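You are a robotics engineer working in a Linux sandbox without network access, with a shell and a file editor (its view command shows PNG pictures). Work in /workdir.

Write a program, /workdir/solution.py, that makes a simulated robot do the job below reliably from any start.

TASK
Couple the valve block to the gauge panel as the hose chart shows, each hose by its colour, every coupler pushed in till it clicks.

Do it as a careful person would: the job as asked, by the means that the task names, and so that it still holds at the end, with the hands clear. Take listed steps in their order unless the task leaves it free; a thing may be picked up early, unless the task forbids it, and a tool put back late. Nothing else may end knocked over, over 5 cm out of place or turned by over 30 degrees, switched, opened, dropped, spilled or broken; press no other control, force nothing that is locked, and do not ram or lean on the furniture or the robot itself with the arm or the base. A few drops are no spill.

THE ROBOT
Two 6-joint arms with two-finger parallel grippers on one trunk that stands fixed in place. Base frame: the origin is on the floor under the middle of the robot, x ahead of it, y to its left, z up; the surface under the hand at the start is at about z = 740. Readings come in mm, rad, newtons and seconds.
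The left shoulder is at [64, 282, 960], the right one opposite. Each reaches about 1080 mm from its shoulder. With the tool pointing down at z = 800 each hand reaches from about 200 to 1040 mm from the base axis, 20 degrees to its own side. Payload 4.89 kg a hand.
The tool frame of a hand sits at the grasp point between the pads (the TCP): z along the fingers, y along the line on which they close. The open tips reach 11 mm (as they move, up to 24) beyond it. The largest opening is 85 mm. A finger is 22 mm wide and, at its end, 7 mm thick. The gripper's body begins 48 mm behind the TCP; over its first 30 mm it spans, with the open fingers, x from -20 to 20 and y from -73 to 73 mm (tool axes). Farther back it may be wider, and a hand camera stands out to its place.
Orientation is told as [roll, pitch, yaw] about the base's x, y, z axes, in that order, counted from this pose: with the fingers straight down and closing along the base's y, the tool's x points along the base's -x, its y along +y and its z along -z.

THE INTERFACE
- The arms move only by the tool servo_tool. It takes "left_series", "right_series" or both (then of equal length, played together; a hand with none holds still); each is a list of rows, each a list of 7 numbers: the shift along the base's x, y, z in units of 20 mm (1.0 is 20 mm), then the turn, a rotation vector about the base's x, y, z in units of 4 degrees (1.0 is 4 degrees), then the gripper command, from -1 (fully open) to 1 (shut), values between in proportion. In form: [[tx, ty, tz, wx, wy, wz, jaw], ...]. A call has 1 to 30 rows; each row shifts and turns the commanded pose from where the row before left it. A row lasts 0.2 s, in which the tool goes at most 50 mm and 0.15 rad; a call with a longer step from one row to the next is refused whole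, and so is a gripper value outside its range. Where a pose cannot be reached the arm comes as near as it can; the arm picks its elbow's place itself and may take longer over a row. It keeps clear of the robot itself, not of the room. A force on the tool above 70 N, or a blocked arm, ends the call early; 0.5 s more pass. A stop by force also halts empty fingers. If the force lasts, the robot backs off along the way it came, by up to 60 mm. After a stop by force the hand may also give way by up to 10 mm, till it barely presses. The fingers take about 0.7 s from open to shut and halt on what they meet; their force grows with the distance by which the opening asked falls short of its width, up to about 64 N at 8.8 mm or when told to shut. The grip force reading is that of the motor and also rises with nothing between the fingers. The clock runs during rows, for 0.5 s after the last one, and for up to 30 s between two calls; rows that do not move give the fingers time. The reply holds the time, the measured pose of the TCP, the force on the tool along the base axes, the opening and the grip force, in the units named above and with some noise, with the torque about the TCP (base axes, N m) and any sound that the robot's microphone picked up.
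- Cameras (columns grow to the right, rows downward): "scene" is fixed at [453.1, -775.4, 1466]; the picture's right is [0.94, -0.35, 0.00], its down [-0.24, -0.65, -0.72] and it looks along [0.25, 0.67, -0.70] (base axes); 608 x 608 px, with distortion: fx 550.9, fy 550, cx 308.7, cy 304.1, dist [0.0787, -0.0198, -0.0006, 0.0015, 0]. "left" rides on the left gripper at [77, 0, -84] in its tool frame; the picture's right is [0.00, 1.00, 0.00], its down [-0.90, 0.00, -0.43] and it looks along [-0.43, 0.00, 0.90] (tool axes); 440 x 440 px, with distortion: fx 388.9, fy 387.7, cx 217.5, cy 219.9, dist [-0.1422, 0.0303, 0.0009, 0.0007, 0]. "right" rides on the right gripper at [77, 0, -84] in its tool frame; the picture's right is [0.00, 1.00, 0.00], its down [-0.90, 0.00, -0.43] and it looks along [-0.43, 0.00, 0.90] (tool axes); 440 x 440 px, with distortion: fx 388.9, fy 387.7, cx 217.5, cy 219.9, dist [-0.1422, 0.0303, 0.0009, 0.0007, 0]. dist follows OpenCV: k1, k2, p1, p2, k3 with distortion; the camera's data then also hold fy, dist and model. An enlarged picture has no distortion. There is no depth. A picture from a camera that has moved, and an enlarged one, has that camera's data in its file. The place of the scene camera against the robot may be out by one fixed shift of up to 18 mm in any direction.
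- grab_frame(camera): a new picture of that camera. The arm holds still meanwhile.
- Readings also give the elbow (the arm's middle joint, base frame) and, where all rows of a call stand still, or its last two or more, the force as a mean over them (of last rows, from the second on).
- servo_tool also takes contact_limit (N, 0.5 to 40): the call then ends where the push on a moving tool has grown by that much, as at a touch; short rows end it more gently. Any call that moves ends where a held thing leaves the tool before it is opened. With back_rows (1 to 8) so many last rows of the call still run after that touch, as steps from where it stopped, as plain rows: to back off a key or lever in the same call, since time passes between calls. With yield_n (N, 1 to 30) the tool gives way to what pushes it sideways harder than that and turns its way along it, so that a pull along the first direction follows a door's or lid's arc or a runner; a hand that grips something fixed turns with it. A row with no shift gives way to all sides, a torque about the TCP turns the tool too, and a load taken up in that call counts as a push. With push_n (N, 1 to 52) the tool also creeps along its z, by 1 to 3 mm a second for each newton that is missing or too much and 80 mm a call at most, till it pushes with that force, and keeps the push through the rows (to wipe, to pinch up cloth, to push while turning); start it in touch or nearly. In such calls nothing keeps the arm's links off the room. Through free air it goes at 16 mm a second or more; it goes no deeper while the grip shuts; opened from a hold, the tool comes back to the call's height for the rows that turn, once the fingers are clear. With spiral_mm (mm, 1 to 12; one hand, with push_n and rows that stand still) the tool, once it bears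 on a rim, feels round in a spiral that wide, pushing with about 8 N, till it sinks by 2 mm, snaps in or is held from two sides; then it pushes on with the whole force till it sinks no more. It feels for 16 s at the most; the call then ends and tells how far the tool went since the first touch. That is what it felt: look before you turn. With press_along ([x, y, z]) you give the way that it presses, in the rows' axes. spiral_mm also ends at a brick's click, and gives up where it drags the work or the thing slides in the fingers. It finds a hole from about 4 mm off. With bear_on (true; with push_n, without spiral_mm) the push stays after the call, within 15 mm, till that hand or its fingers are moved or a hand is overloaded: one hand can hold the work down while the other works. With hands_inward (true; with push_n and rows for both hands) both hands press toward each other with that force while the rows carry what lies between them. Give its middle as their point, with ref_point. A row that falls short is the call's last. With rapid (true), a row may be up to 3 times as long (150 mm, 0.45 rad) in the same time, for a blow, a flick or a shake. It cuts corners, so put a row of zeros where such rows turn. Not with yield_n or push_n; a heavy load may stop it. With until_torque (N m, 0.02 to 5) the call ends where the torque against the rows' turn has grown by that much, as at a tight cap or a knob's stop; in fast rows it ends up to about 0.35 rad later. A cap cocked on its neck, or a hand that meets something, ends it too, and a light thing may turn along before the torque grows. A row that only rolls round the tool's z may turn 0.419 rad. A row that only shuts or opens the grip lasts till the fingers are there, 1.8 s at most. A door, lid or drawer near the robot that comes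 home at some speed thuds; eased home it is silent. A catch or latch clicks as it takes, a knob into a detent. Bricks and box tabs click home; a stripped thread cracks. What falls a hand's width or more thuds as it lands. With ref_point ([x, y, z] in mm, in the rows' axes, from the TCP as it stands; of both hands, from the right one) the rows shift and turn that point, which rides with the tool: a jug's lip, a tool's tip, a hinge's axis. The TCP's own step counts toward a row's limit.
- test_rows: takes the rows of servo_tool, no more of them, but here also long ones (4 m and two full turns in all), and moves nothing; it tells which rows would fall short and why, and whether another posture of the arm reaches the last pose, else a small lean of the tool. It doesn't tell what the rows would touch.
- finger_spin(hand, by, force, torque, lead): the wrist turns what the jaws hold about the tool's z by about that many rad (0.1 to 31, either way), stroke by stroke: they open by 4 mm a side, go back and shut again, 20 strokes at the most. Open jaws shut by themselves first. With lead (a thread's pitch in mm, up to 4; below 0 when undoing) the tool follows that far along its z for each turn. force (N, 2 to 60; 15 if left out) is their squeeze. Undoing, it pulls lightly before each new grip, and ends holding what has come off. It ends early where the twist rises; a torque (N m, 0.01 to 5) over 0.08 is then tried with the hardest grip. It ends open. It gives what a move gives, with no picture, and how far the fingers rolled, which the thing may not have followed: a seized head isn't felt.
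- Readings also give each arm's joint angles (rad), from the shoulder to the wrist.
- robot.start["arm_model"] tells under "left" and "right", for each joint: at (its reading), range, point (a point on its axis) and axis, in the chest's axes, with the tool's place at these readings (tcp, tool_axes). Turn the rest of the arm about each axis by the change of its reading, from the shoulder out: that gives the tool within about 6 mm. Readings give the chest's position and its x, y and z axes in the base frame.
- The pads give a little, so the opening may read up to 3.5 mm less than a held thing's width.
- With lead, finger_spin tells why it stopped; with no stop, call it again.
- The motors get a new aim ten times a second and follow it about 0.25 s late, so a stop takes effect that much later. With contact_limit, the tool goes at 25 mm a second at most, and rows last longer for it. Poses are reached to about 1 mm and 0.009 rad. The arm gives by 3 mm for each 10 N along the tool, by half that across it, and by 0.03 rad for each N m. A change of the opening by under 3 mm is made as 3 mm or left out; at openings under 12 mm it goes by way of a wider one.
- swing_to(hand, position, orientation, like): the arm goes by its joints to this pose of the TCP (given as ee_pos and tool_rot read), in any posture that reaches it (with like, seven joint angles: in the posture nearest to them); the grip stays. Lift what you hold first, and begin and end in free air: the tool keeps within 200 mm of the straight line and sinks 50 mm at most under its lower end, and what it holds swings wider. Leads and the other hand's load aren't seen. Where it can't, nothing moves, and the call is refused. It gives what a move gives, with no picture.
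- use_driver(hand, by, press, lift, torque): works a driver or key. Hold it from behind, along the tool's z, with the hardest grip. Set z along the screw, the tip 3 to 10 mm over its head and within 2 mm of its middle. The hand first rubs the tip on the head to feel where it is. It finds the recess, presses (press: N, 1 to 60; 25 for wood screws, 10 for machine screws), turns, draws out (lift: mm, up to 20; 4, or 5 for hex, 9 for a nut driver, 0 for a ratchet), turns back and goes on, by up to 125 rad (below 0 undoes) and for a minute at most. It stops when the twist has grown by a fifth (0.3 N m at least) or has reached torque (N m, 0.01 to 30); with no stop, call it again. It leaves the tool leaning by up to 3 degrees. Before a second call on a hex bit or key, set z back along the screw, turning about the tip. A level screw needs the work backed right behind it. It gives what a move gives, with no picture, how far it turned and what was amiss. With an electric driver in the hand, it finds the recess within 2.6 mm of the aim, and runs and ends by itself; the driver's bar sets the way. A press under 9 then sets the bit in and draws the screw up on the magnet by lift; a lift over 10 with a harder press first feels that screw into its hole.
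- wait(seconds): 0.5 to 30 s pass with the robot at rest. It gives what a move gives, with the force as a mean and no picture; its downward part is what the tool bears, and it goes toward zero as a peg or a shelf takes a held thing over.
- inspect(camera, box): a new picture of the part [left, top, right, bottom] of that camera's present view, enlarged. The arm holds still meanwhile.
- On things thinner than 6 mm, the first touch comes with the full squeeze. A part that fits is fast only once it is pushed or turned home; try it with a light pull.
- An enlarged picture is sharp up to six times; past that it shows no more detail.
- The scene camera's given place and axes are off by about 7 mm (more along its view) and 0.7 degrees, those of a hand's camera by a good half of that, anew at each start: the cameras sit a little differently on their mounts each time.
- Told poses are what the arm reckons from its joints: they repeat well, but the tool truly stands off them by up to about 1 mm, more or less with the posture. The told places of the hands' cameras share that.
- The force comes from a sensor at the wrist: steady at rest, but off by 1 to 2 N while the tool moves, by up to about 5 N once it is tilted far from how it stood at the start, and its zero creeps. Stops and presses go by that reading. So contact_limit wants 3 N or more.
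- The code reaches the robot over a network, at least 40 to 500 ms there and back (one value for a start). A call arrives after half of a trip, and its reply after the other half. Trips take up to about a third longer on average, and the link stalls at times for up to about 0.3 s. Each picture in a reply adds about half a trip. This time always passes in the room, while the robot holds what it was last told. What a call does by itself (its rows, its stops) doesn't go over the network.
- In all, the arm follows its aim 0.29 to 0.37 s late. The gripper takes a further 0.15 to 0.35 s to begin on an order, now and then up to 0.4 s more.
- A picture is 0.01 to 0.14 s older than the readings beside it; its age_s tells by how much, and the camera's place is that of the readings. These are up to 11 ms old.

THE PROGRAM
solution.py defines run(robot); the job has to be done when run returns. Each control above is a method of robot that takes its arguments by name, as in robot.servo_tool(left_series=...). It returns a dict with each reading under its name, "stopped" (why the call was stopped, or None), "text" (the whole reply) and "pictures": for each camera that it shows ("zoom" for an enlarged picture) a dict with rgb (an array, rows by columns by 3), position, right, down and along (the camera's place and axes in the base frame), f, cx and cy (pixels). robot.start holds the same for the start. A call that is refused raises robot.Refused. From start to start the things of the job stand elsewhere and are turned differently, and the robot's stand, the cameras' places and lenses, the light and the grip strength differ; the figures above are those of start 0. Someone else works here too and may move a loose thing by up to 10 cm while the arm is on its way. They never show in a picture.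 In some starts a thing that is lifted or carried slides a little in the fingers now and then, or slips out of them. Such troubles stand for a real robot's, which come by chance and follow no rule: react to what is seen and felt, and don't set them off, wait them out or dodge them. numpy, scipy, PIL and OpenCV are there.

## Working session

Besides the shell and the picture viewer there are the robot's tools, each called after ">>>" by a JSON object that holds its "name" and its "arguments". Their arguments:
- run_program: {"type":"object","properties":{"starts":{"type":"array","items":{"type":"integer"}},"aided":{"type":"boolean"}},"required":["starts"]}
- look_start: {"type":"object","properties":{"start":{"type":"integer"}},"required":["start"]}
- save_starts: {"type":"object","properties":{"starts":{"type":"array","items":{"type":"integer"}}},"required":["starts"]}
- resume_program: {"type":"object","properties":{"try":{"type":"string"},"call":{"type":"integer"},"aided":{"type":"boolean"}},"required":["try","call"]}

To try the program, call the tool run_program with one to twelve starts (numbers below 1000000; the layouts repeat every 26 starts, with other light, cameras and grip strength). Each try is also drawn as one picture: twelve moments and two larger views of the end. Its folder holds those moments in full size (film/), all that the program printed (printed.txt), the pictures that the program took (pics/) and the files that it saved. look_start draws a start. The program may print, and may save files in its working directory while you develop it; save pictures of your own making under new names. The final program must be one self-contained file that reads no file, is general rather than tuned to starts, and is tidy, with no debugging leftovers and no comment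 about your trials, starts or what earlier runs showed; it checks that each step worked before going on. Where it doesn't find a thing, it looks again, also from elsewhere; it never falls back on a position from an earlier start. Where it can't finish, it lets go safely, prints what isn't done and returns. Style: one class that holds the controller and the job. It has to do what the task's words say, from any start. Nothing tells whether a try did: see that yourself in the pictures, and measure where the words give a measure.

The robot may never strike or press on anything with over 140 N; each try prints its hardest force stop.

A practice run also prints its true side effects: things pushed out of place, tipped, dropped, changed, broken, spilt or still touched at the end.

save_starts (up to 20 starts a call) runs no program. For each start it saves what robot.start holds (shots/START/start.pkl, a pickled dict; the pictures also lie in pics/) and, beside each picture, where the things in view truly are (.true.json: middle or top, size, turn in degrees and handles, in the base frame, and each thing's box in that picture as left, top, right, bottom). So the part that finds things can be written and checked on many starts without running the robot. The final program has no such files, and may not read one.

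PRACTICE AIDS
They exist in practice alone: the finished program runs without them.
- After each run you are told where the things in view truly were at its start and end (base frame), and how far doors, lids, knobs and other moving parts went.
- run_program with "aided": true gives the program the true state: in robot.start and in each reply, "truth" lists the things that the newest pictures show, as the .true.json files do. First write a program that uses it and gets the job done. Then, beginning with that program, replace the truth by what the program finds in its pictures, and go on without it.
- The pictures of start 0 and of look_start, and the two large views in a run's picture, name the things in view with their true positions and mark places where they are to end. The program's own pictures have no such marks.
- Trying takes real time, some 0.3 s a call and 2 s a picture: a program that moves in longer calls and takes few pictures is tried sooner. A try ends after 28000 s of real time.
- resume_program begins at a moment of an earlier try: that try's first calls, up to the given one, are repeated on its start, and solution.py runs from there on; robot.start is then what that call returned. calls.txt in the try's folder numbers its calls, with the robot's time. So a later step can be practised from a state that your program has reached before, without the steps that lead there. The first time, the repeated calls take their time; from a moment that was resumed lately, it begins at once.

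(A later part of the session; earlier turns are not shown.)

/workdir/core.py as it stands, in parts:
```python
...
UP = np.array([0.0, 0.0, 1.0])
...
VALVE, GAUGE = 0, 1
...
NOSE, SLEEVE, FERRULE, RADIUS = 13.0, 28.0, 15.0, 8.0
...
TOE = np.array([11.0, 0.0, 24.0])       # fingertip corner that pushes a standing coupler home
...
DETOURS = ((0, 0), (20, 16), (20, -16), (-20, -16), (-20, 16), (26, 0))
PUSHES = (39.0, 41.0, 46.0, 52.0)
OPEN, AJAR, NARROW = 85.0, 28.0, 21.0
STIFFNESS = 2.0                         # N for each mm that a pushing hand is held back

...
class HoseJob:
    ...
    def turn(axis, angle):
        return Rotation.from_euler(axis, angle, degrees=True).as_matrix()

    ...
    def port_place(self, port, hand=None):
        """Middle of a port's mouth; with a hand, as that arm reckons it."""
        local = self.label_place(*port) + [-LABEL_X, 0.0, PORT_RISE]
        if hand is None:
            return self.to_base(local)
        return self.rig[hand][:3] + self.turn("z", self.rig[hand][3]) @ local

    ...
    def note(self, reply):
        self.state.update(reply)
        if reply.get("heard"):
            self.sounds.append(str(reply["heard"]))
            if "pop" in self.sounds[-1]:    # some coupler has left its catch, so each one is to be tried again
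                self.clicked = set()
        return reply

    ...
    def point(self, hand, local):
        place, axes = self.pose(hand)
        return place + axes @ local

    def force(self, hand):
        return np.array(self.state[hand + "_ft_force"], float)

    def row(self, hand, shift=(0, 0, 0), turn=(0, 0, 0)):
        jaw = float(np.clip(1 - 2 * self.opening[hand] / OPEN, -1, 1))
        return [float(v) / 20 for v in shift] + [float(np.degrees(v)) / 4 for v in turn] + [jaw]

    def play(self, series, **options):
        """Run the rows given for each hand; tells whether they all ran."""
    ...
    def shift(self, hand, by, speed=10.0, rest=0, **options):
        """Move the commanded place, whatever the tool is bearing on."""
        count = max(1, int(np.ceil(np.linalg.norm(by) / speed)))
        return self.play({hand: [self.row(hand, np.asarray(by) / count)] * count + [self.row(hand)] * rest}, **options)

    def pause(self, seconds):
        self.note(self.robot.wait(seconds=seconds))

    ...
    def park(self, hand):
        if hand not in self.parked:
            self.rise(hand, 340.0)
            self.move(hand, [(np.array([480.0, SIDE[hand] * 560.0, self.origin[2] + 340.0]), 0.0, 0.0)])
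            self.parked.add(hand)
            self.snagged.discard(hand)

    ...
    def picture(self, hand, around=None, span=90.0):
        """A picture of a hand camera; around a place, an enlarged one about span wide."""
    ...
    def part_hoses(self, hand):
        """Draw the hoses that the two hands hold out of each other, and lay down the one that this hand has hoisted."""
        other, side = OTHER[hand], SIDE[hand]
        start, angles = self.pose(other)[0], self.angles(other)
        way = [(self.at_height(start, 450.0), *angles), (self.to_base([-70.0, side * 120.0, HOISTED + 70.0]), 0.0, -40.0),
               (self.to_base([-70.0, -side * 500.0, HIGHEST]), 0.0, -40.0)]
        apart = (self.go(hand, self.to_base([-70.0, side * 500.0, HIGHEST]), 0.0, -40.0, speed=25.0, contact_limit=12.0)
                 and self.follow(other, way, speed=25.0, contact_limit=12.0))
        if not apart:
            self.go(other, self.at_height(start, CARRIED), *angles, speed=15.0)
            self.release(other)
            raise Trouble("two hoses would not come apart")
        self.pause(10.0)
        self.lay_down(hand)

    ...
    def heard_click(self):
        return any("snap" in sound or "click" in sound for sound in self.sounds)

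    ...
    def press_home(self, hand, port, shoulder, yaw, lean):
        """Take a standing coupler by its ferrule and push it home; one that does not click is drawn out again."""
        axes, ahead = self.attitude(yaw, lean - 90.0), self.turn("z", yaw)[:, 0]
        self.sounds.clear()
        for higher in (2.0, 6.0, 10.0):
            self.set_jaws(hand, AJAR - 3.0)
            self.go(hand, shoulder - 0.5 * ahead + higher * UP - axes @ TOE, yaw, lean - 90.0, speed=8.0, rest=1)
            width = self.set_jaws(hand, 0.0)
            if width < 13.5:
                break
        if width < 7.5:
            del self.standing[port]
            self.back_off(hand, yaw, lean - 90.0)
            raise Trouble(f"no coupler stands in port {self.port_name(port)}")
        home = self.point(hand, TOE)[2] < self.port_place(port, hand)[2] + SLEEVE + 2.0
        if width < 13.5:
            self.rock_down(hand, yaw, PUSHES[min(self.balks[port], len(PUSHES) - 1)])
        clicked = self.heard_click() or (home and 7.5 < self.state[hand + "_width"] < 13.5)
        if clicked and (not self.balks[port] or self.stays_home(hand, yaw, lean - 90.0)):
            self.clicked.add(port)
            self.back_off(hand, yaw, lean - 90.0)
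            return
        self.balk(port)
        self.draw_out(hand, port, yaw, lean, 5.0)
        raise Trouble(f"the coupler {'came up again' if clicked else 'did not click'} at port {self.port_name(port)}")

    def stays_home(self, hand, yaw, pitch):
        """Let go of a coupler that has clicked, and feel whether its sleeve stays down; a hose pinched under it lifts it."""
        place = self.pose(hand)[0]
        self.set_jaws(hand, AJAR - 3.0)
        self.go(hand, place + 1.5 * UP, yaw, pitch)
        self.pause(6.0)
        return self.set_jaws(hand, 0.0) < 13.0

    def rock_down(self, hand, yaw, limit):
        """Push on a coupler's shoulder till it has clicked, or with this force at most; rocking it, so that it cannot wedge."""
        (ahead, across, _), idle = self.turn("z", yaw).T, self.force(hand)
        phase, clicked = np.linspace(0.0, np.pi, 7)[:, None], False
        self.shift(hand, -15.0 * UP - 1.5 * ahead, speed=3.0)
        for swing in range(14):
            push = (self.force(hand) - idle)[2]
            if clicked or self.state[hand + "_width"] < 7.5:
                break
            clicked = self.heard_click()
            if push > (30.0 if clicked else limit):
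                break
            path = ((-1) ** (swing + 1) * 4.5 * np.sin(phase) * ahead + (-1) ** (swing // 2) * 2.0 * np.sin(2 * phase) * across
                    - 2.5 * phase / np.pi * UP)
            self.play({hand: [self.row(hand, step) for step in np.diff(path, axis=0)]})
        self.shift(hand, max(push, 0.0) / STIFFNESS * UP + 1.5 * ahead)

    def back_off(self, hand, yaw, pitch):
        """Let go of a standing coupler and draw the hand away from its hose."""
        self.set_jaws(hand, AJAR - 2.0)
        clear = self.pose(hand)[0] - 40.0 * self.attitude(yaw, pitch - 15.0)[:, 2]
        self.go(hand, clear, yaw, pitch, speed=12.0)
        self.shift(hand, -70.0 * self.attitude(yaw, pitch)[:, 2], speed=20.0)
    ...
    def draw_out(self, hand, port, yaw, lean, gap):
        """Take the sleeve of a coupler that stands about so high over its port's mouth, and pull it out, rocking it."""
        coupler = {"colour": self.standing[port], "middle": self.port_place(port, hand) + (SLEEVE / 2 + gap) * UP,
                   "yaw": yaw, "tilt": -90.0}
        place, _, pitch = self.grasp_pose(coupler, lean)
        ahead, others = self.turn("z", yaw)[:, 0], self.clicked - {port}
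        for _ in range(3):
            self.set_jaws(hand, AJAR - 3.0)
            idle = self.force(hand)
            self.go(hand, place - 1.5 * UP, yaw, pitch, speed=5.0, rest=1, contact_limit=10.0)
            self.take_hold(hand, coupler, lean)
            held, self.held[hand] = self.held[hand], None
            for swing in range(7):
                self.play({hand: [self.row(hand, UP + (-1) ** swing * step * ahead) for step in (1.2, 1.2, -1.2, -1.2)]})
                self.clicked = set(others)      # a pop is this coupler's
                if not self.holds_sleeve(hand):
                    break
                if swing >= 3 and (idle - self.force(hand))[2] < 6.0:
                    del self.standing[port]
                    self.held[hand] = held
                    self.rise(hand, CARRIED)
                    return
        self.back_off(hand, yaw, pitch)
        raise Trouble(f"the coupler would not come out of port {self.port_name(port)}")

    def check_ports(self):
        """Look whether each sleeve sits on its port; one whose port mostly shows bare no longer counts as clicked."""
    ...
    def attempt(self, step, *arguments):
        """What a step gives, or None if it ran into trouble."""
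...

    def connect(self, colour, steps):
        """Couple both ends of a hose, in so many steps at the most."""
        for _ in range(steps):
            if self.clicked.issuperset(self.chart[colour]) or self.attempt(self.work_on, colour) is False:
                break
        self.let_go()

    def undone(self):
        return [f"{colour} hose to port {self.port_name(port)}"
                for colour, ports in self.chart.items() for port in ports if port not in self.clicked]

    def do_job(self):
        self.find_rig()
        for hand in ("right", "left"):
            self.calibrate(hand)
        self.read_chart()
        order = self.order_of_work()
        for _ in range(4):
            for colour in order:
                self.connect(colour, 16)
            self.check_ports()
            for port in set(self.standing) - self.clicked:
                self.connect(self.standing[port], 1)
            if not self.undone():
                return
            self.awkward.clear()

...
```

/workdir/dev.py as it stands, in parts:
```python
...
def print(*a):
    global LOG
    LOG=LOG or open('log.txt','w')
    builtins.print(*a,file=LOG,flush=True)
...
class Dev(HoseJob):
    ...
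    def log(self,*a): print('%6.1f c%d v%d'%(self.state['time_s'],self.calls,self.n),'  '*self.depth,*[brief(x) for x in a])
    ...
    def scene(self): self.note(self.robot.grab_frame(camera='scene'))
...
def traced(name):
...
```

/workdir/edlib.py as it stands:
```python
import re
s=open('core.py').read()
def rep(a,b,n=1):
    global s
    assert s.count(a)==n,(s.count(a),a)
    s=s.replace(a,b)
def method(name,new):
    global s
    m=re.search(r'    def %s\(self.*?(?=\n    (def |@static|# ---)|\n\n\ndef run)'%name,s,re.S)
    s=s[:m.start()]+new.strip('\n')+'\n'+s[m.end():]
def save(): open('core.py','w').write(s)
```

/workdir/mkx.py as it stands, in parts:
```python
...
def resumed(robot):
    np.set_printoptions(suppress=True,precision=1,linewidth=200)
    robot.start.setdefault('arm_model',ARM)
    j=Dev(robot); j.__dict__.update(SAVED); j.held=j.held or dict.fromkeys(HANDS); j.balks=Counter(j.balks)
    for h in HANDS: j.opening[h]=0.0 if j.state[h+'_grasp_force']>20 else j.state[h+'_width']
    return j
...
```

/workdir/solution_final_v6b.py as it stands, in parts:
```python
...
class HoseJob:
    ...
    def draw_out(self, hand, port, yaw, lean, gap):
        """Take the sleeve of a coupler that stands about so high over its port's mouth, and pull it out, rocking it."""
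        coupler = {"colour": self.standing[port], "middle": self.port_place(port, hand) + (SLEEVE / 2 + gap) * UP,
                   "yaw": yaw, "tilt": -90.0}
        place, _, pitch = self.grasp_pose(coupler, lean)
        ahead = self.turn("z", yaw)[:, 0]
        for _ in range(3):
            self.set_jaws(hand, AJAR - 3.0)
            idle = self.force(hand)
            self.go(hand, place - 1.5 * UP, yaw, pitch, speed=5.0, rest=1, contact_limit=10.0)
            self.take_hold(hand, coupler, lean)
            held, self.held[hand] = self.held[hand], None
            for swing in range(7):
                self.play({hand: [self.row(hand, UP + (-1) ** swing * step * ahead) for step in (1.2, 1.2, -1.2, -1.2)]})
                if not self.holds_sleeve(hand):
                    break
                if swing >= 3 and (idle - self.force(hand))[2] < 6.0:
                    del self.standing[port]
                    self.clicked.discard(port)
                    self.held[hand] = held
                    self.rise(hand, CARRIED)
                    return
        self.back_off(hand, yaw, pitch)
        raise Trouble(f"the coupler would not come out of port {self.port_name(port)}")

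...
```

```bash
cd /workdir && cp solution_final_v6b.py solution.py && grep -v " \. \[\|set_jaws\|< work_on\|hang \|sleeve_front\|held_side\|swinging\|enter_bore" $(ls -d runs/*_start178 | tail -1)/log.txt | cut -c1-170
```

```text
1107.4 c0 v0  > press_home left (1 1) [884.6 150.4 823.8] -10.0 57.0
1128.0 c13 v0    HEARD snap
1142.2 c18 v0    < stays_home False cpu 0.02
1142.2 c20 v1    truth [887. 150. 806.]
1142.2 c20 v1    > draw_out left (1 1) -10.0 57.0 5.0
1149.7 c26 v1      HEARD pop
Trouble: the coupler came up again at port 2
1162.1 c28 v1  > recover
1166.8 c30 v1  > work_on green
1166.8 c30 v1    > clear_port left (1 1)
1166.8 c30 v1      > lay_down left
1236.0 c45 v1      < lift_hose True cpu 0.07
1236.0 c46 v1  > work_on green
1303.9 c75 v11      err [-2.6 -1.9  0.3] -157.6 71
1303.9 c75 v11      rig [-73. 136.  13.] 24 -10
1303.9 c75 v11    < examine {green [674.4 205.1 753.3] -10.1 24.4 0.93 False} cpu 0.94
1303.9 c75 v11    > unplug (0 3)
1317.9 c78 v11      > draw_out left (0 3) 0 50 1.00
1331.0 c87 v11        HEARD pop
1343.1 c89 v11  > work_on green
1343.1 c89 v11    > hoist left
1385.8 c95 v13      < find_rider None cpu 0.06
1385.8 c95 v13    < hoist (green [677.  314.  900.6]) cpu 0.15
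1385.8 c95 v13    > take_hanging right green [677.  314.  900.6]
1399.7 c111 v22      hangfit (-71.3 78.3) [-0.5 -0.5 -3.2] [-63.  245.  151.4] 18
1399.7 c111 v22      < hanging_grasp (([669.6 310.7 906.1] 29.7 -27.7 -14.2) 50.0) cpu 0.00
1414.4 c117 v22  > work_on green
1414.4 c117 v22    > plug right (1 1)
1420.3 c120 v23      inhand [-3.   1.4  0.2] 1 w 16.1
1432.9 c127 v23      > press_home right (1 1) [885.8 150.4 820.3] -10 50.0
1439.3 c132 v23        HEARD snap
1454.9 c138 v23        < stays_home True cpu 0.02
1459.6 c142 v23  > work_on green
1459.6 c142 v23    > plug left (0 3)
1477.7 c147 v24      inhand [ 0.1  0.8 -0.5] 4 w 16.1
1490.3 c151 v24        !! ['the left tool went since the first touch: [0.9, 1.5, -6.7]', 'stopped in row 2 (left hand): it sank and bears again, or is held from two sides
1493.4 c154 v24      > press_home left (0 3) [747.9  46.3 831.9] 0 50
1507.2 c163 v24        HEARD snap
1524.2 c175 v27  doubtful set()
1524.2 c177 v28  truth [748.  47. 812.] [886. 151. 804.]
1524.2 c177 v28  ['red hose to port 3', 'red hose to port P', 'blue hose to port 1', 'blue hose to port T']
1524.2 c177 v28  > work_on blue
1542.7 c190 v34      err [-1.6 -0.5  0.6] -0.15 90
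1542.7 c190 v34      rig [-19. 445.   8.] 15 0
1542.7 c190 v34    < examine {blue [727.4 514.5 748.6] 0.00 14.9 3.3 True} cpu 0.81
1542.7 c190 v34    > pick left {blue [727.4 514.5 748.6] 0.00 14.9 3.3 True} 50
1556.7 c199 v35  > work_on blue
1556.7 c199 v35    > hoist left
1602.6 c205 v37      < find_rider None cpu 0.05
1602.6 c205 v37    < hoist (blue [677.  314.  900.6]) cpu 0.14
1602.6 c205 v37    > take_hanging right blue [677.  314.  900.6]
1609.6 c217 v44      hangfit (-88.0 -43.4) [ 0.1 -0.4 -2.3] [-67.  237.  163.4] 2
1609.6 c217 v44      < hanging_grasp (([668.5 295.2 918.3] 39.6 -32.8 1.97) 57.0) cpu 0.02
1623.8 c223 v44  > work_on blue
1623.8 c223 v44    > plug left (1 0)
1630.0 c226 v45      inhand [-0.6  0.8 -0.3] 0 w 16.1
1639.4 c232 v45      > press_home left (1 0) [884.9 204.3 823. ] 0 50
1651.7 c240 v45        HEARD snap
1661.3 c246 v45  > work_on blue
1661.3 c246 v45    > plug right (0 1)
1676.8 c251 v46      inhand [-2.1  1.1  0. ] 1 w 17.2
1686.2 c257 v46      > press_home right (0 1) [747.8 138.1 829.5] 0 57.0
1694.5 c263 v46        HEARD snap
1704.3 c269 v46  > work_on red
1722.2 c281 v52      err [-2.2 -1.   0.6] -0.19 90
1722.2 c281 v52      rig [ -71. -270.    8.] 25 0
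1722.2 c281 v52    < examine {red [ 677.8 -201.   748.6] 0.00 24.8 4.0 True} cpu 0.88
1722.2 c281 v52    > pick right {red [ 677.8 -201.   748.6] 0.00 24.8 4.0 True} 20
Trouble: the fingers met something beside the red coupler
1737.0 c288 v53  > recover
1740.3 c290 v53  > work_on red
1760.7 c302 v59      err [-2.6 -0.6  0.6] -0.18 90
1760.7 c302 v59      rig [ -58. -302.    8.] 26 0
1760.7 c302 v59    < examine {red [ 690.4 -232.6  748.6] 0.00 25.8 4.9 True} cpu 0.81
1760.7 c302 v59    > pick right {red [ 690.4 -232.6  748.6] 0.00 25.8 4.9 True} 35
Trouble: the fingers met something beside the red coupler
1770.9 c309 v60  > recover
1774.2 c311 v60  > work_on red
1795.2 c323 v66      err [-2.6 -1.   0.6] -0.51 90
1795.2 c323 v66      rig [ -75. -259.    8.] 20 0
1795.2 c323 v66    < examine {red [ 673.4 -190.   748.6] 0.00 20.5 4.7 True} cpu 0.88
1795.2 c323 v66    > pick right {red [ 673.4 -190.   748.6] 0.00 20.5 4.7 True} 20
1813.0 c332 v67  > work_on red
1813.0 c332 v67    > hoist right
1852.6 c338 v69      < find_rider None cpu 0.06
1852.6 c338 v69    < hoist (red [ 748.8 -230.8  900.6]) cpu 0.14
1852.6 c338 v69    > take_hanging left red [ 748.8 -230.8  900.6]
1859.6 c350 v76      hangfit (-88.3 33.9) [-0.9 -1.1  0.4] [  -2.8 -306.2  154.4] 2
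1859.6 c350 v76      < hanging_grasp (([ 732.7 -228.9  912.1] -35.1 -32.4 -1.55) 57.0) cpu 0.02
1874.5 c356 v76  > work_on red
1874.5 c356 v76    > plug left (1 2)
1881.2 c359 v77      inhand [ 0.3  0.7 -0.6] 1 w 16.1
1890.7 c365 v77      > press_home left (1 2) [885.8  96.8 824. ] -70 57.0
1897.1 c370 v77        HEARD snap
1906.9 c376 v77  > work_on red
1906.9 c376 v77    > plug right (0 0)
1923.8 c381 v78      inhand [-3.1  0.1 -0.2] 1 w 16.1
1933.4 c387 v78      > press_home right (0 0) [747.8 184.2 829.1] 0 20
1941.7 c393 v78        HEARD snap
1951.0 c399 v78  POP
1951.0 c399 v78  > work_on blue
1951.0 c399 v78    > press_again (1 0)
1970.5 c403 v78      > press_home left (1 0) [884.9 204.7 817.1] -30 50
1987.6 c415 v79        truth [748.  47. 812.] [886. 152. 804.]
1987.6 c415 v79        > draw_out left (1 0) -30 50 5.0
2001.8 c425 v79          HEARD pop
Trouble: the coupler did not click at port 1
2012.2 c427 v79  > recover
2012.2 c427 v79  > lay_down left
2030.0 c431 v79  > work_on red
2030.0 c431 v79    > press_again (1 2)
2047.5 c434 v79      > press_home left (1 2) [885.5  96.7 817.1] -80 50
2067.4 c447 v79  > work_on black
2067.4 c447 v79    > press_again (1 5)
2084.1 c451 v79      > press_home right (1 5) [885.9 -65.3 814.7] 30 50
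2102.3 c463 v80        truth [748.  47. 812.] [886. 152. 804.]
2102.3 c463 v80        > draw_out right (1 5) 30 50 5.0
Trouble: the right hand is caught
2155.2 c497 v80  > recover
Traceback (most recent call last):
  File "solution.py", line 1720, in run
    for p in set(j.standing)-j.clicked: j.connect(j.standing[p],1)
                                                  ~~~~~~~~~~^^^
KeyError: (1, 5)

2159.1 c499 v80  END
```

```bash
cd /workdir && awk '$1>=1970 && $1<=2125' runs/038_start178/log.txt | cut -c1-150 | head -90
```

```text
1970.5 c403 v78      > press_home left (1 0) [884.9 204.7 817.1] -30 50
1971.3 c404 v78          . [-28.9  15.9  58.9] [-29.9 -40. ] [ 0.3 -0.1  0.4] 26.4
1971.3 c404 v78        < set_jaws 26.4 cpu 0.00
1973.4 c405 v78        . [-1.   0.5 30. ] [-30.4 -39.9] [ 0.1 -0.4  0.2] 26.4
1974.9 c406 v78          . [-0.9  0.7 30. ] [-30.3 -39.9] [0.9 0.5 0.6] 9.2
1974.9 c406 v78        < set_jaws 9.2 cpu 0.00
1976.8 c407 v78        . [-0.7  0.9 29.9] [-30.4 -41.2] [ 1.4 -0.4 25.7] 9.2
1978.7 c408 v78        . [-0.8  0.9 29.7] [-30.3 -41.3] [-0.9 -0.1 30. ] 9.2
1980.6 c409 v78        . [-0.1  0.5 27.6] [-30.2 -41.5] [-0.1 -0.1 30.4] 9.2
1982.5 c410 v78        . [-0.3  0.7 27.2] [-30.3 -41.6] [ 0.1  0.6 32.5] 9.2
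1984.4 c411 v78        . [ 0.1  0.6 27.1] [-30.4 -41.6] [-0.6 -0.5 37.4] 9.2
1986.3 c412 v78        . [-0.   0.6 27.1] [-30.4 -42. ] [-0.9 -1.2 41.1] 9.2
1987.6 c413 v78        . [-0.2  0.8 27. ] [-30.2 -40.5] [0.  0.5 7.5] 9.2
1987.6 c415 v79        truth [748.  47. 812.] [886. 152. 804.]
1987.6 c415 v79        > draw_out left (1 0) -30 50 5.0
1989.5 c416 v79            . [-0.2  0.8 26.9] [-30.2 -40.5] [0.2 0.1 0.6] 24.8
1989.5 c416 v79          < set_jaws 24.8 cpu 0.00
1991.4 c417 v79          . [-8.5  4.7  3.4] [-30.2 -39.5] [0.5 0.7 0.5] 24.8
1992.7 c418 v79            . [-8.3  5.5  3.5] [-30.2 -39.5] [1.2 2.7 0.9] 16.8
1992.7 c418 v79          < set_jaws 16.8 cpu 0.00
1994.2 c419 v79          . [-8.2  5.3  3.5] [-30.1 -39.3] [ 4.7  2.2 -6.2] 16.8
1995.7 c420 v79          . [-8.5  5.4  3.6] [-30.1 -39. ] [  6.3   2.1 -11.2] 16.8
1997.3 c421 v79          . [-8.5  5.4  3.8] [-29.9 -38.5] [  7.3   2.9 -18.3] 16.8
1998.8 c422 v79          . [-9.3  5.9  4.4] [-30. -38.] [  5.5   3.5 -24.4] 16.8
2000.3 c423 v79          . [-9.6  6.   4.9] [-30.  -37.6] [  5.4   4.3 -29.2] 16.8
2001.8 c424 v79          . [-10.    5.8  10.9] [-29.7 -37.7] [  3.3   4.9 -26. ] 16.1
2001.8 c425 v79          HEARD pop
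2003.3 c425 v79          . [-9.   4.1 31.2] [-30.2 -39.5] [ 0.4  0.2 -0.7] 16.1
2012.2 c426 v79          . [ -8.6   4.6 234.9] [-30.2 -39.5] [ 0.6  0.  -0.7] 16.1
2012.2 c427 v79  > recover
2012.2 c427 v79  > lay_down left
2027.8 c430 v79    < set_jaws 27.6 cpu 0.00
2030.0 c431 v79  > work_on red
2030.0 c431 v79    > press_again (1 2)
2047.5 c434 v79      > press_home left (1 2) [885.5  96.7 817.1] -80 50
2048.3 c435 v79          . [-5.4 31.5 58.9] [-79.9 -40.2] [ 1.9  0.  -0.4] 24.4
2048.3 c435 v79        < set_jaws 24.4 cpu 0.00
2050.4 c436 v79        . [-0.1  0.7 29.6] [-79.9 -39.7] [ 1.8 -0.1 -0.9] 24.4
2051.9 c437 v79          . [-0.1  0.8 29.7] [-79.9 -39.7] [ 1.6  0.2 -0.7] 8.8
2051.9 c437 v79        < set_jaws 8.8 cpu 0.00
2053.8 c438 v79        . [ 0.3  1.1 29.4] [-80.1 -40.7] [-1.3 -2.5 26.5] 8.8
2055.7 c439 v79        . [ 0.5  1.5 29.1] [-80.1 -40.9] [-1.5 -1.3 29.4] 8.8
2057.6 c440 v79        . [ 0.4  0.  27.1] [-80. -41.] [ 0.  -4.6 30.9] 8.8
2059.5 c441 v79        . [ 0.4  0.4 27.1] [-80.1 -41.3] [-3.4 -3.9 35.4] 8.8
2061.4 c442 v79        . [ 0.5  0.1 27. ] [-80.2 -41.1] [-4.4 -3.6 39.2] 8.8
2062.7 c443 v79        . [ 0.3  0.  27. ] [-79.9 -40.3] [ 3.7 -0.5  3.4] 8.8
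2064.4 c444 v79          . [ 0.2  0.  27. ] [-79.9 -40.3] [ 1.6 -0.7  0.1] 25.6
2064.4 c444 v79        < set_jaws 25.6 cpu 0.01
2065.9 c445 v79        . [-5.9 32.1 47.6] [-80.  -39.9] [ 1.8 -2.4 -1.2] 25.6
2067.4 c446 v79        . [-13.7  77.1 101.4] [-79.9 -39.9] [ 1.5 -0.8 -1. ] 25.6
2067.4 c447 v79  < work_on True cpu 0.14
2067.4 c447 v79  > work_on black
2067.4 c447 v79    > press_again (1 5)
2084.1 c451 v79      > press_home right (1 5) [885.9 -65.3 814.7] 30 50
2085.0 c452 v79          . [-28.4 -17.7  58.7] [ 30.1 -39.7] [-0.8 -1.9 -0.3] 26.4
2085.0 c452 v79        < set_jaws 26.4 cpu 0.00
2087.7 c453 v79        . [-5.2  1.2 31.7] [ 30.9 -39.7] [-15.6  -2.8   3. ] 25.6
2089.6 c454 v79          . [-5.9 -1.1 30.9] [ 30.8 -39.4] [-18.1  -7.    2.1] 9.2
2089.6 c454 v79        < set_jaws 9.2 cpu 0.01
2091.5 c455 v79        . [-5.8 -1.1 30.6] [ 30.9 -40.7] [-18.7  -6.   25.5] 9.2
2093.4 c456 v79        . [-6.1 -1.7 29.7] [ 30.8 -40.8] [-20.9  -8.2  29.1] 9.2
2095.3 c457 v79        . [-5.6 -1.2 28.6] [ 30.9 -41.1] [-18.1  -7.8  31.2] 9.2
2097.2 c458 v79        . [-5.7 -1.6 28.7] [ 30.8 -41.2] [-19.9  -8.4  34.4] 9.2
2099.1 c459 v79        . [-4.9 -1.2 28. ] [ 30.9 -41.4] [-18.4  -8.5  36.9] 9.2
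2101.0 c460 v79        . [-5.8 -1.9 28.3] [ 30.9 -41.5] [-21.8  -9.   42.5] 9.2
2102.3 c461 v79        . [-5.6 -1.6 28.1] [ 30.8 -39.8] [-19.8  -8.7  10.9] 9.2
2102.3 c463 v80        truth [748.  47. 812.] [886. 152. 804.]
2102.3 c463 v80        > draw_out right (1 5) 30 50 5.0
2104.8 c464 v80            . [-7.7 -1.6 28.2] [ 31.3 -39.2] [-4.1 -0.5  0.5] 25.2
2104.8 c464 v80          < set_jaws 25.2 cpu 0.01
2106.0 c465 v80          . [-7.8  1.  19.6] [ 30.8 -39.6] [-7.2 -1.5  1.8] 25.2
2107.6 c466 v80            . [-6.4 -2.4 20.4] [ 30.8 -39.4] [-4.4 -8.1  2.8] 16.1
2107.6 c466 v80          < set_jaws 16.1 cpu 0.01
2109.1 c467 v80          . [-6.5 -2.4 20.6] [ 30.6 -39.2] [-3.7 -8.  -3.7] 16.1
2110.6 c468 v80          . [-6.5 -2.5 20.8] [ 30.7 -39.1] [-2.6 -7.  -8.6] 16.1
2112.1 c469 v80          . [-6.7 -2.4 21.3] [ 30.7 -38.7] [ -2.5  -7.3 -15.7] 16.1
2113.6 c470 v80          . [-6.9 -2.6 21.5] [ 30.5 -38.4] [ -1.3  -6.7 -21.3] 16.1
2115.1 c471 v80          . [-7.4 -2.2 31.1] [ 30.8 -38.7] [-10.   -5.4  -5.6] 9.6
2116.8 c472 v80            . [-8.  -2.1 33.5] [ 30.7 -38.7] [-1.9 -1.3  0.2] 25.2
2116.8 c472 v80          < set_jaws 25.2 cpu 0.01
2118.9 c473 v80          . [-8.2 -1.4 13.9] [ 30.2 -40.9] [-7.6 -1.7  2.9] 25.6
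2120.8 c474 v80            . [-6.8 -3.3 15. ] [ 30.  -41.5] [-6.3 -4.1  2.8] 15.1
2120.8 c474 v80          < set_jaws 15.1 cpu 0.01
2122.3 c475 v80          . [-6.8 -3.7 15.9] [ 30.  -41.1] [-4.6 -4.4 -1.1] 15.6
2123.8 c476 v80          . [-7.1 -4.  18.3] [ 30.  -40.8] [-5.4 -6.9 -4.2] 16.1
```

```bash
cd /workdir; cat > t29.py <<'EOF'
import glob,re,numpy as np
res={True:[],False:[]}
for f in sorted(glob.glob('runs/02[5-9]*/log.txt')+glob.glob('runs/03[0-2]*/log.txt')):
    L=open(f).read().split('\n')
    for i,l in enumerate(L):
        if '> press_home' in l:
            rows=[];snap=False
            for m in L[i+1:i+60]:
                if 'HEARD snap' in m: snap=True
                if '> ' in m or '< work_on' in m or m.startswith('Trouble'): break
                g=re.search(r' \. \[([^\]]*)\] \[[^\]]*\] \[([^\]]*)\] (\S+)',m)
                if g: rows.append((float(g[1].split()[2]),float(g[2].split()[2]),float(g[3])))
            shut=[r for r in rows if 7<r[2]<13.5]
            if len(shut)>2: res[snap].append((shut[-1][0],shut[-1][1],f[5:-8]))
z=np.array([r[0] for r in res[True]]); print(len(z),np.percentile(z,[0,1,10,50,90,95,99,100])); print(sorted(res[True])[-12:])
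print(len(res[False]),sorted(res[False]))
EOF
python t29.py
```

```text
433 [25.5   26.5   26.9   28.2   29.9   30.2   31.236 32.6  ]
[(30.6, 5.5, '025_start31'), (30.8, -0.5, '027_start56'), (30.8, 4.3, '027_start50'), (30.9, 2.4, '032_start130'), (30.9, 4.9, '026_start45'), (31.0, 2.1, '027_start56'), (31.1, 3.5, '032_start70'), (31.3, 0.1, '032_start130'), (31.4, 1.4, '027_start49'), (31.5, -3.6, '032_start70'), (31.7, 2.5, '025_start43'), (32.6, 9.6, '032_start79')]
22 [(29.2, 7.2, '027_start48'), (29.5, 7.8, '027_start53'), (29.6, 4.1, '025_start26'), (29.7, 5.9, '027_start54'), (29.7, 5.9, '032_start104'), (29.8, 11.7, '032_start79'), (30.0, 6.5, '025_start45'), (30.0, 7.4, '027_start48'), (30.2, 4.4, '027_start50'), (30.2, 10.1, '027_start48'), (30.3, 2.7, '027_start58'), (30.3, 4.4, '032_start104'), (30.4, 7.2, '025_start40'), (30.4, 10.3, '027_start48'), (30.6, 4.5, '027_start50'), (30.7, 3.3, '025_start43'), (30.7, 7.2, '025_start37'), (30.9, 1.8, '032_start130'), (31.3, -0.1, '027_start50'), (31.4, 7.1, '032_start130'), (31.5, 8.0, '032_start135'), (32.4, 6.1, '025_start45')]
```

```bash
cd /workdir && cat > t30.py <<'EOF'
import glob,re,numpy as np
for f in sorted(glob.glob('runs/027*/log.txt')+glob.glob('runs/032*/log.txt')):
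    L=open(f).read().split('\n'); out=[]
    for i,l in enumerate(L):
        if '> press_home' in l:
            rows=[];snap=None
            for m in L[i+1:i+60]:
                if 'HEARD snap' in m: snap=len(rows)
                if '> ' in m or '< work_on' in m or m.startswith('Trouble'): break
                g=re.search(r' \. \[([^\]]*)\] \[[^\]]*\] \[([^\]]*)\] (\S+)',m)
                if g: rows.append(float(g[2].split()[2]))
            if snap is not None: out.append(max(rows[:snap+1]))
    print(f[5:-8],np.round(sorted(out)).astype(int))
EOF
python t30.py
```

```text
027_start46 [16 20 21 21 22 22 23 25 26 29 29 31]
027_start48 [19 19 22 24 24 25 25 27 28 28 28 29]
027_start49 [16 18 19 19 22 24 24 26 26 26 28 29]
027_start50 [17 21 21 24 24 25 28 28 28 28 28 30]
027_start51 [18 19 23 23 24 24 28 28 29 30 32 33]
027_start52 [16 20 22 23 26 26 29 29 29 30 34]
027_start53 [18 22 23 23 24 24 25 25 26 29 30 31]
027_start54 [15 17 17 21 21 23 24 25 26 26 29 31]
027_start55 [15 17 18 19 19 20 21 22 22 23 23 28]
027_start56 [16 18 19 24 25 26 26 27 28 29 29 30]
027_start57 [19 21 22 23 26 26 26 28 28 32]
027_start58 [19 22 22 24 25 27 27 28 30 31 31 32]
032_start104 [21 22 24 25 25 26 26 28 29 29 30 32]
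032_start109 [18 19 19 22 22 26 28 28 29 30 30 34]
032_start130 [16 16 21 22 22 22 23 23 28 30 33 34]
032_start135 [20 21 22 23 24 25 25 26 26 27 29 30]
032_start64 [14 18 19 20 22 22 22 23 25 25 26 28]
032_start65 [16 18 20 24 25 26 26 28 29 33 35 38]
032_start70 [15 19 20 20 22 27 27 28 29 29 30 31]
032_start73 [20 20 22 24 25 26 26 28 29 31 32 36]
032_start78 [17 20 20 23 23 24 25 25 26 26 28 28]
032_start79 [18 20 20 22 24 26 26 28 28 28 29 29]
032_start80 [22 22 24 26 27 29 30 30 30 31 31 32]
032_start83 [17 18 20 21 23 26 26 27 28 30 32 32]
```

```bash
cd /workdir && cat > ed19.py <<'EOF'
from edlib import *
rep('''            if "pop" in self.sounds[-1]:    # some coupler has left its catch, so each one is to be tried again
                self.clicked = set()
''','')
rep('''        ahead, others = self.turn("z", yaw)[:, 0], self.clicked - {port}
''','''        ahead = self.turn("z", yaw)[:, 0]
        self.clicked.discard(port)
''')
rep('''                self.clicked = set(others)      # a pop is this coupler's
''','')
rep('''        home = self.point(hand, TOE)[2] < self.port_place(port, hand)[2] + SLEEVE + 2.0
        if width < 13.5:
            self.rock_down(hand, yaw, PUSHES[min(self.balks[port], len(PUSHES) - 1)])
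        clicked = self.heard_click() or (home and 7.5 < self.state[hand + "_width"] < 13.5)
        if clicked and (not self.balks[port] or self.stays_home(hand, yaw, lean - 90.0)):
''','''        push = self.rock_down(hand, yaw, PUSHES[min(self.balks[port], len(PUSHES) - 1)]) if width < 13.5 else 0.0
        clicked, gap = self.heard_click(), self.point(hand, TOE)[2] - self.port_place(port, hand)[2] - SLEEVE
        down = clicked or (gap < 0.8 and 7.5 < self.state[hand + "_width"] < 13.5)
        if (clicked and push < EASY_PUSH) or (down and self.stays_home(hand, yaw, lean - 90.0)):
''')
rep('''"""Let go of a coupler that has clicked, and feel whether its sleeve stays down; a hose pinched under it lifts it."""''',
    '''"""Let go of a coupler that has gone down, and feel whether it stays there; a hose pinched under it lifts it."""''')
rep('''        self.pause(6.0)
''','''        self.pause(10.0)
''')
rep('''PUSHES = (39.0, 41.0, 46.0, 52.0)
''','''PUSHES = (39.0, 41.0, 46.0, 52.0)
EASY_PUSH = 36.0                        # a click that takes more may have come with a hose under the sleeve
''')
method('rock_down','''
    def rock_down(self, hand, yaw, limit):
        """Push on a coupler's shoulder till it has clicked, or with this force at most; gives the push that it took.

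        The hand rocks the coupler meanwhile, so that it cannot wedge.
        """
        (ahead, across, _), idle = self.turn("z", yaw).T, self.force(hand)
        phase, clicked, hardest = np.linspace(0.0, np.pi, 7)[:, None], False, 0.0
        self.shift(hand, -15.0 * UP - 1.5 * ahead, speed=3.0)
        for swing in range(14):
            push = (self.force(hand) - idle)[2]
            if clicked or self.state[hand + "_width"] < 7.5:
                break
            clicked, hardest = self.heard_click(), max(push, hardest)
            if push > (30.0 if clicked else limit):
                break
            path = ((-1) ** (swing + 1) * 4.5 * np.sin(phase) * ahead + (-1) ** (swing // 2) * 2.0 * np.sin(2 * phase) * across
                    - 2.5 * phase / np.pi * UP)
            self.play({hand: [self.row(hand, step) for step in np.diff(path, axis=0)]})
        self.shift(hand, max(push, 0.0) / STIFFNESS * UP + 1.5 * ahead)
        return hardest
''')
rep('''            for port in set(self.standing) - self.clicked:
                self.connect(self.standing[port], 1)
''','''            for colour in {colour for port, colour in self.standing.items() if port not in self.clicked}:
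                self.connect(colour)
''')
rep('''self.connect(colour, 16)''','''self.connect(colour)''')
rep('''    def connect(self, colour, steps):
        """Couple both ends of a hose, in so many steps at the most."""
        for _ in range(steps):''','''    def connect(self, colour):
        """Couple both ends of a hose, unless that takes too many steps."""
        for _ in range(16):''')
save()
EOF
python ed19.py && diff solution_final_v6b.py core.py; awk 'length>130' core.py
cat > exp.py <<'EOF'
def setup(robot):
    j=resumed(robot)
    j.standing={p:c for c in ('orange','yellow','black') for p in j.chart[c]}; j.standing[(VALVE,3)]='green'
    j.clicked=set(j.standing); j.busy='left'; j.parked=set()
    return j
def green(j):
    j.picture('left'); j.scene()
    j.log('truth',*[np.array(x['centre']) for x in j.state.get('truth') or [] if x['name']=='green coupler'])
for _n in ('stays_home','lift_hose','rock_down'): traced(_n)
def run(robot):
    j=setup(robot); port=(GAUGE,1); hand='left'
    try:
        j.standing[port]='green'; j.balks[port]=3
        j.attempt(j.press_home,hand,port,j.point(hand,TOE)-2*UP,-10.0,57.0)
        j.connect('green'); green(j); j.log(str(j.undone()))
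        for p in ((0,3),(0,2),(1,1),(0,5),(1,3)):
            j.log('RECHECK',p); j.clicked.discard(p); j.connect(j.standing[p])
        j.check_ports(); j.log(str(j.undone())); j.park('left'); j.park('right')
    except Exception: print(traceback.format_exc())
    j.log('END')
CAP=4000
EOF
python mkx.py runs/034_start178/recon.pkl exp.py; python -c "import ast;ast.parse(open('solution.py').read())"
```

```text
61a62
> EASY_PUSH = 36.0                        # a click that takes more may have come with a hose under the sleeve
1306,1308c1307,1312
<     def clear_port(self, hand, port):
<         """Pinch a hose that may hang low over a port, and lift it away; the other hand waits aside with its coupler."""
<         mouth = self.port_place(port, hand)
---
>     def clear_port(self, holder, port):
>         """Pinch a hose that may hang low over a port, and lift it away.
> 
>         The free hand does that while the other waits aside; where it cannot reach, the other lays its coupler down for it.
>         """
>         hand = OTHER[holder]
1310,1317c1314,1331
<         self.carry(OTHER[hand], *self.beside(OTHER[hand], mouth))
<         for yaw in SIDE[hand] * np.array([-80.0, -10.0]):
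<             for pitch in (-10.0, -25.0):
<                 place = mouth + 5.0 * UP - self.attitude(yaw, pitch) @ (HEEL + TOE) / 2
<                 if self.reaches(hand, place + 100.0 * UP, yaw, pitch) and self.clearance(hand, place, yaw, pitch) > 0.0:
<                     if self.lift_hose(hand, place, yaw, pitch, (-30.0, 30.0)[self.balks[port] % 2]):
<                         return
<                     break
---
>         if self.pinch_poses(hand, port):
>             self.carry(holder, *self.beside(holder, self.port_place(port)))
>         elif self.balks[port] > 2:
>             self.lay_down(holder)
>             hand = holder
>         for pose in self.pinch_poses(hand, port):
>             if self.lift_hose(hand, *pose, (-30.0, 30.0)[self.balks[port] % 2]):
>                 return
> 
>     def pinch_poses(self, hand, port):
>         """Poses in reach that have the fingertips just over a port, closing in one direction and in another."""
>         poses = {}
>         for yaw, pitch in itertools.product(SIDE[hand] * np.array([-75.0, -10.0]), (-10.0, -25.0, -40.0)):
>             axes = self.attitude(yaw, pitch)
>             place = self.port_place(port, hand) + max(5.0, 1.0 - TOE[0] * axes[2, 0]) * UP - axes @ (HEEL + TOE) / 2
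>             if self.reaches(hand, place + 30.0 * UP, yaw, pitch) and self.clearance(hand, place, yaw, pitch) > -1.0:
>                 poses.setdefault(yaw, (place, yaw, pitch))
>         return list(poses.values())
1375,1378c1389,1392
<         home = self.point(hand, TOE)[2] < self.port_place(port, hand)[2] + SLEEVE + 2.0
<         if width < 13.5:
<             self.rock_down(hand, yaw, PUSHES[min(self.balks[port], len(PUSHES) - 1)])
<         if self.heard_click() or (home and 7.5 < self.state[hand + "_width"] < 13.5):
---
>         push = self.rock_down(hand, yaw, PUSHES[min(self.balks[port], len(PUSHES) - 1)]) if width < 13.5 else 0.0
>         clicked, gap = self.heard_click(), self.point(hand, TOE)[2] - self.port_place(port, hand)[2] - SLEEVE
>         down = clicked or (gap < 0.8 and 7.5 < self.state[hand + "_width"] < 13.5)
>         if (clicked and push < EASY_PUSH) or (down and self.stays_home(hand, yaw, lean - 90.0)):
1384c1398,1406
<         raise Trouble(f"no click at port {self.port_name(port)}")
---
>         raise Trouble(f"the coupler {'came up again' if clicked else 'did not click'} at port {self.port_name(port)}")
> 
>     def stays_home(self, hand, yaw, pitch):
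>         """Let go of a coupler that has gone down, and feel whether it stays there; a hose pinched under it lifts it."""
>         place = self.pose(hand)[0]
>         self.set_jaws(hand, AJAR - 3.0)
>         self.go(hand, place + 1.5 * UP, yaw, pitch)
>         self.pause(10.0)
>         return self.set_jaws(hand, 0.0) < 13.0
1387c1409,1412
<         """Push on a coupler's shoulder till it has clicked, or with this force at most; rocking it, so that it cannot wedge."""
---
>         """Push on a coupler's shoulder till it has clicked, or with this force at most; gives the push that it took.
> 
>         The hand rocks the coupler meanwhile, so that it cannot wedge.
>         """
1389c1414
<         phase, clicked = np.linspace(0.0, np.pi, 7)[:, None], False
---
>         phase, clicked, hardest = np.linspace(0.0, np.pi, 7)[:, None], False, 0.0
1395c1420
<             clicked = self.heard_click()
---
>             clicked, hardest = self.heard_click(), max(push, hardest)
1401a1427
>         return hardest
1440a1467
>         self.clicked.discard(port)
1453d1479
<                     self.clicked.discard(port)
1502c1528
<                 self.clear_port(OTHER[holders[0]], pairs[0][1])
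---
>                 self.clear_port(*pairs[0])
1540,1542c1566,1568
<     def connect(self, colour, steps):
<         """Couple both ends of a hose, in so many steps at the most."""
<         for _ in range(steps):
---
>     def connect(self, colour):
>         """Couple both ends of a hose, unless that takes too many steps."""
>         for _ in range(16):
1559c1585
<                 self.connect(colour, 16)
---
>                 self.connect(colour)
1561,1562c1587,1588
<             for port in set(self.standing) - self.clicked:
<                 self.connect(self.standing[port], 1)
---
>             for colour in {colour for port, colour in self.standing.items() if port not in self.clicked}:
>                 self.connect(colour)
```

>>> {"name": "resume_program", "arguments": {"try": "034_start178", "call": 538, "aided": true}}

```text
start 178: the program ran to its end; ended at 2623 s after 658 calls; force stops 0; side effects: none; picture: runs/039_start178/film.png
truly, at the start (base frame, mm): red test hose middle [885.0, -201.0, 745.0]; red coupler middle [733.0, -233.0, 748.0], turned -74.0 degrees; red coupler middle [754.0, -281.0, 748.0], turned -67.0 degrees; blue test hose middle [880.0, 534.0, 743.0]; blue coupler middle [729.0, 515.0, 748.0], turned -75.0 degrees; blue coupler middle [739.0, 477.0, 748.0], turned -75.0 degrees; yellow test hose middle [909.0, 298.0, 743.0]; yellow coupler middle [759.0, 321.0, 748.0], turned -96.0 degrees; yellow coupler middle [755.0, 281.0, 748.0], turned -96.0 degrees; green test hose middle [790.0, -310.0, 743.0]; green coupler middle [639.0, -344.0, 748.0], turned -58.0 degrees; green coupler middle [660.0, -377.0, 748.0], turned -54.0 degrees; black test hose middle [728.0, 340.0, 744.0]; black coupler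 middle [668.0, 291.0, 748.0], turned -128.0 degrees; black coupler middle [644.0, 260.0, 748.0], turned -128.0 degrees; orange test hose middle [857.0, -196.0, 745.0]
truly, at the end (base frame, mm): red test hose middle [824.0, -152.0, 744.0]; red coupler middle [680.0, -200.0, 748.0], turned -65.0 degrees; red coupler middle [688.0, -222.0, 748.0], turned -67.0 degrees; blue test hose middle [880.0, 534.0, 743.0]; blue coupler middle [729.0, 515.0, 748.0], turned -75.0 degrees; blue coupler middle [739.0, 477.0, 748.0], turned -75.0 degrees; yellow test hose middle [859.0, 137.0, 815.0]; yellow coupler middle [886.0, -11.0, 804.0], turned 60.0 degrees; yellow coupler middle [667.0, 190.0, 748.0], turned 129.0 degrees; green test hose middle [633.0, 40.0, 701.0]; green coupler middle [590.0, 45.0, 457.0], turned -21.0 degrees; green coupler middle [747.0, 47.0, 812.0], turned 89.0 degrees; black test hose middle [882.0, 19.0, 845.0]; black coupler middle [886.0, -65.0, 804.0], turned -100.0 degrees; black coupler middle [749.0, 1.0, 812.0], turned 148.0 degrees; orange test hose middle [806.0, 65.0, 840.0]
```

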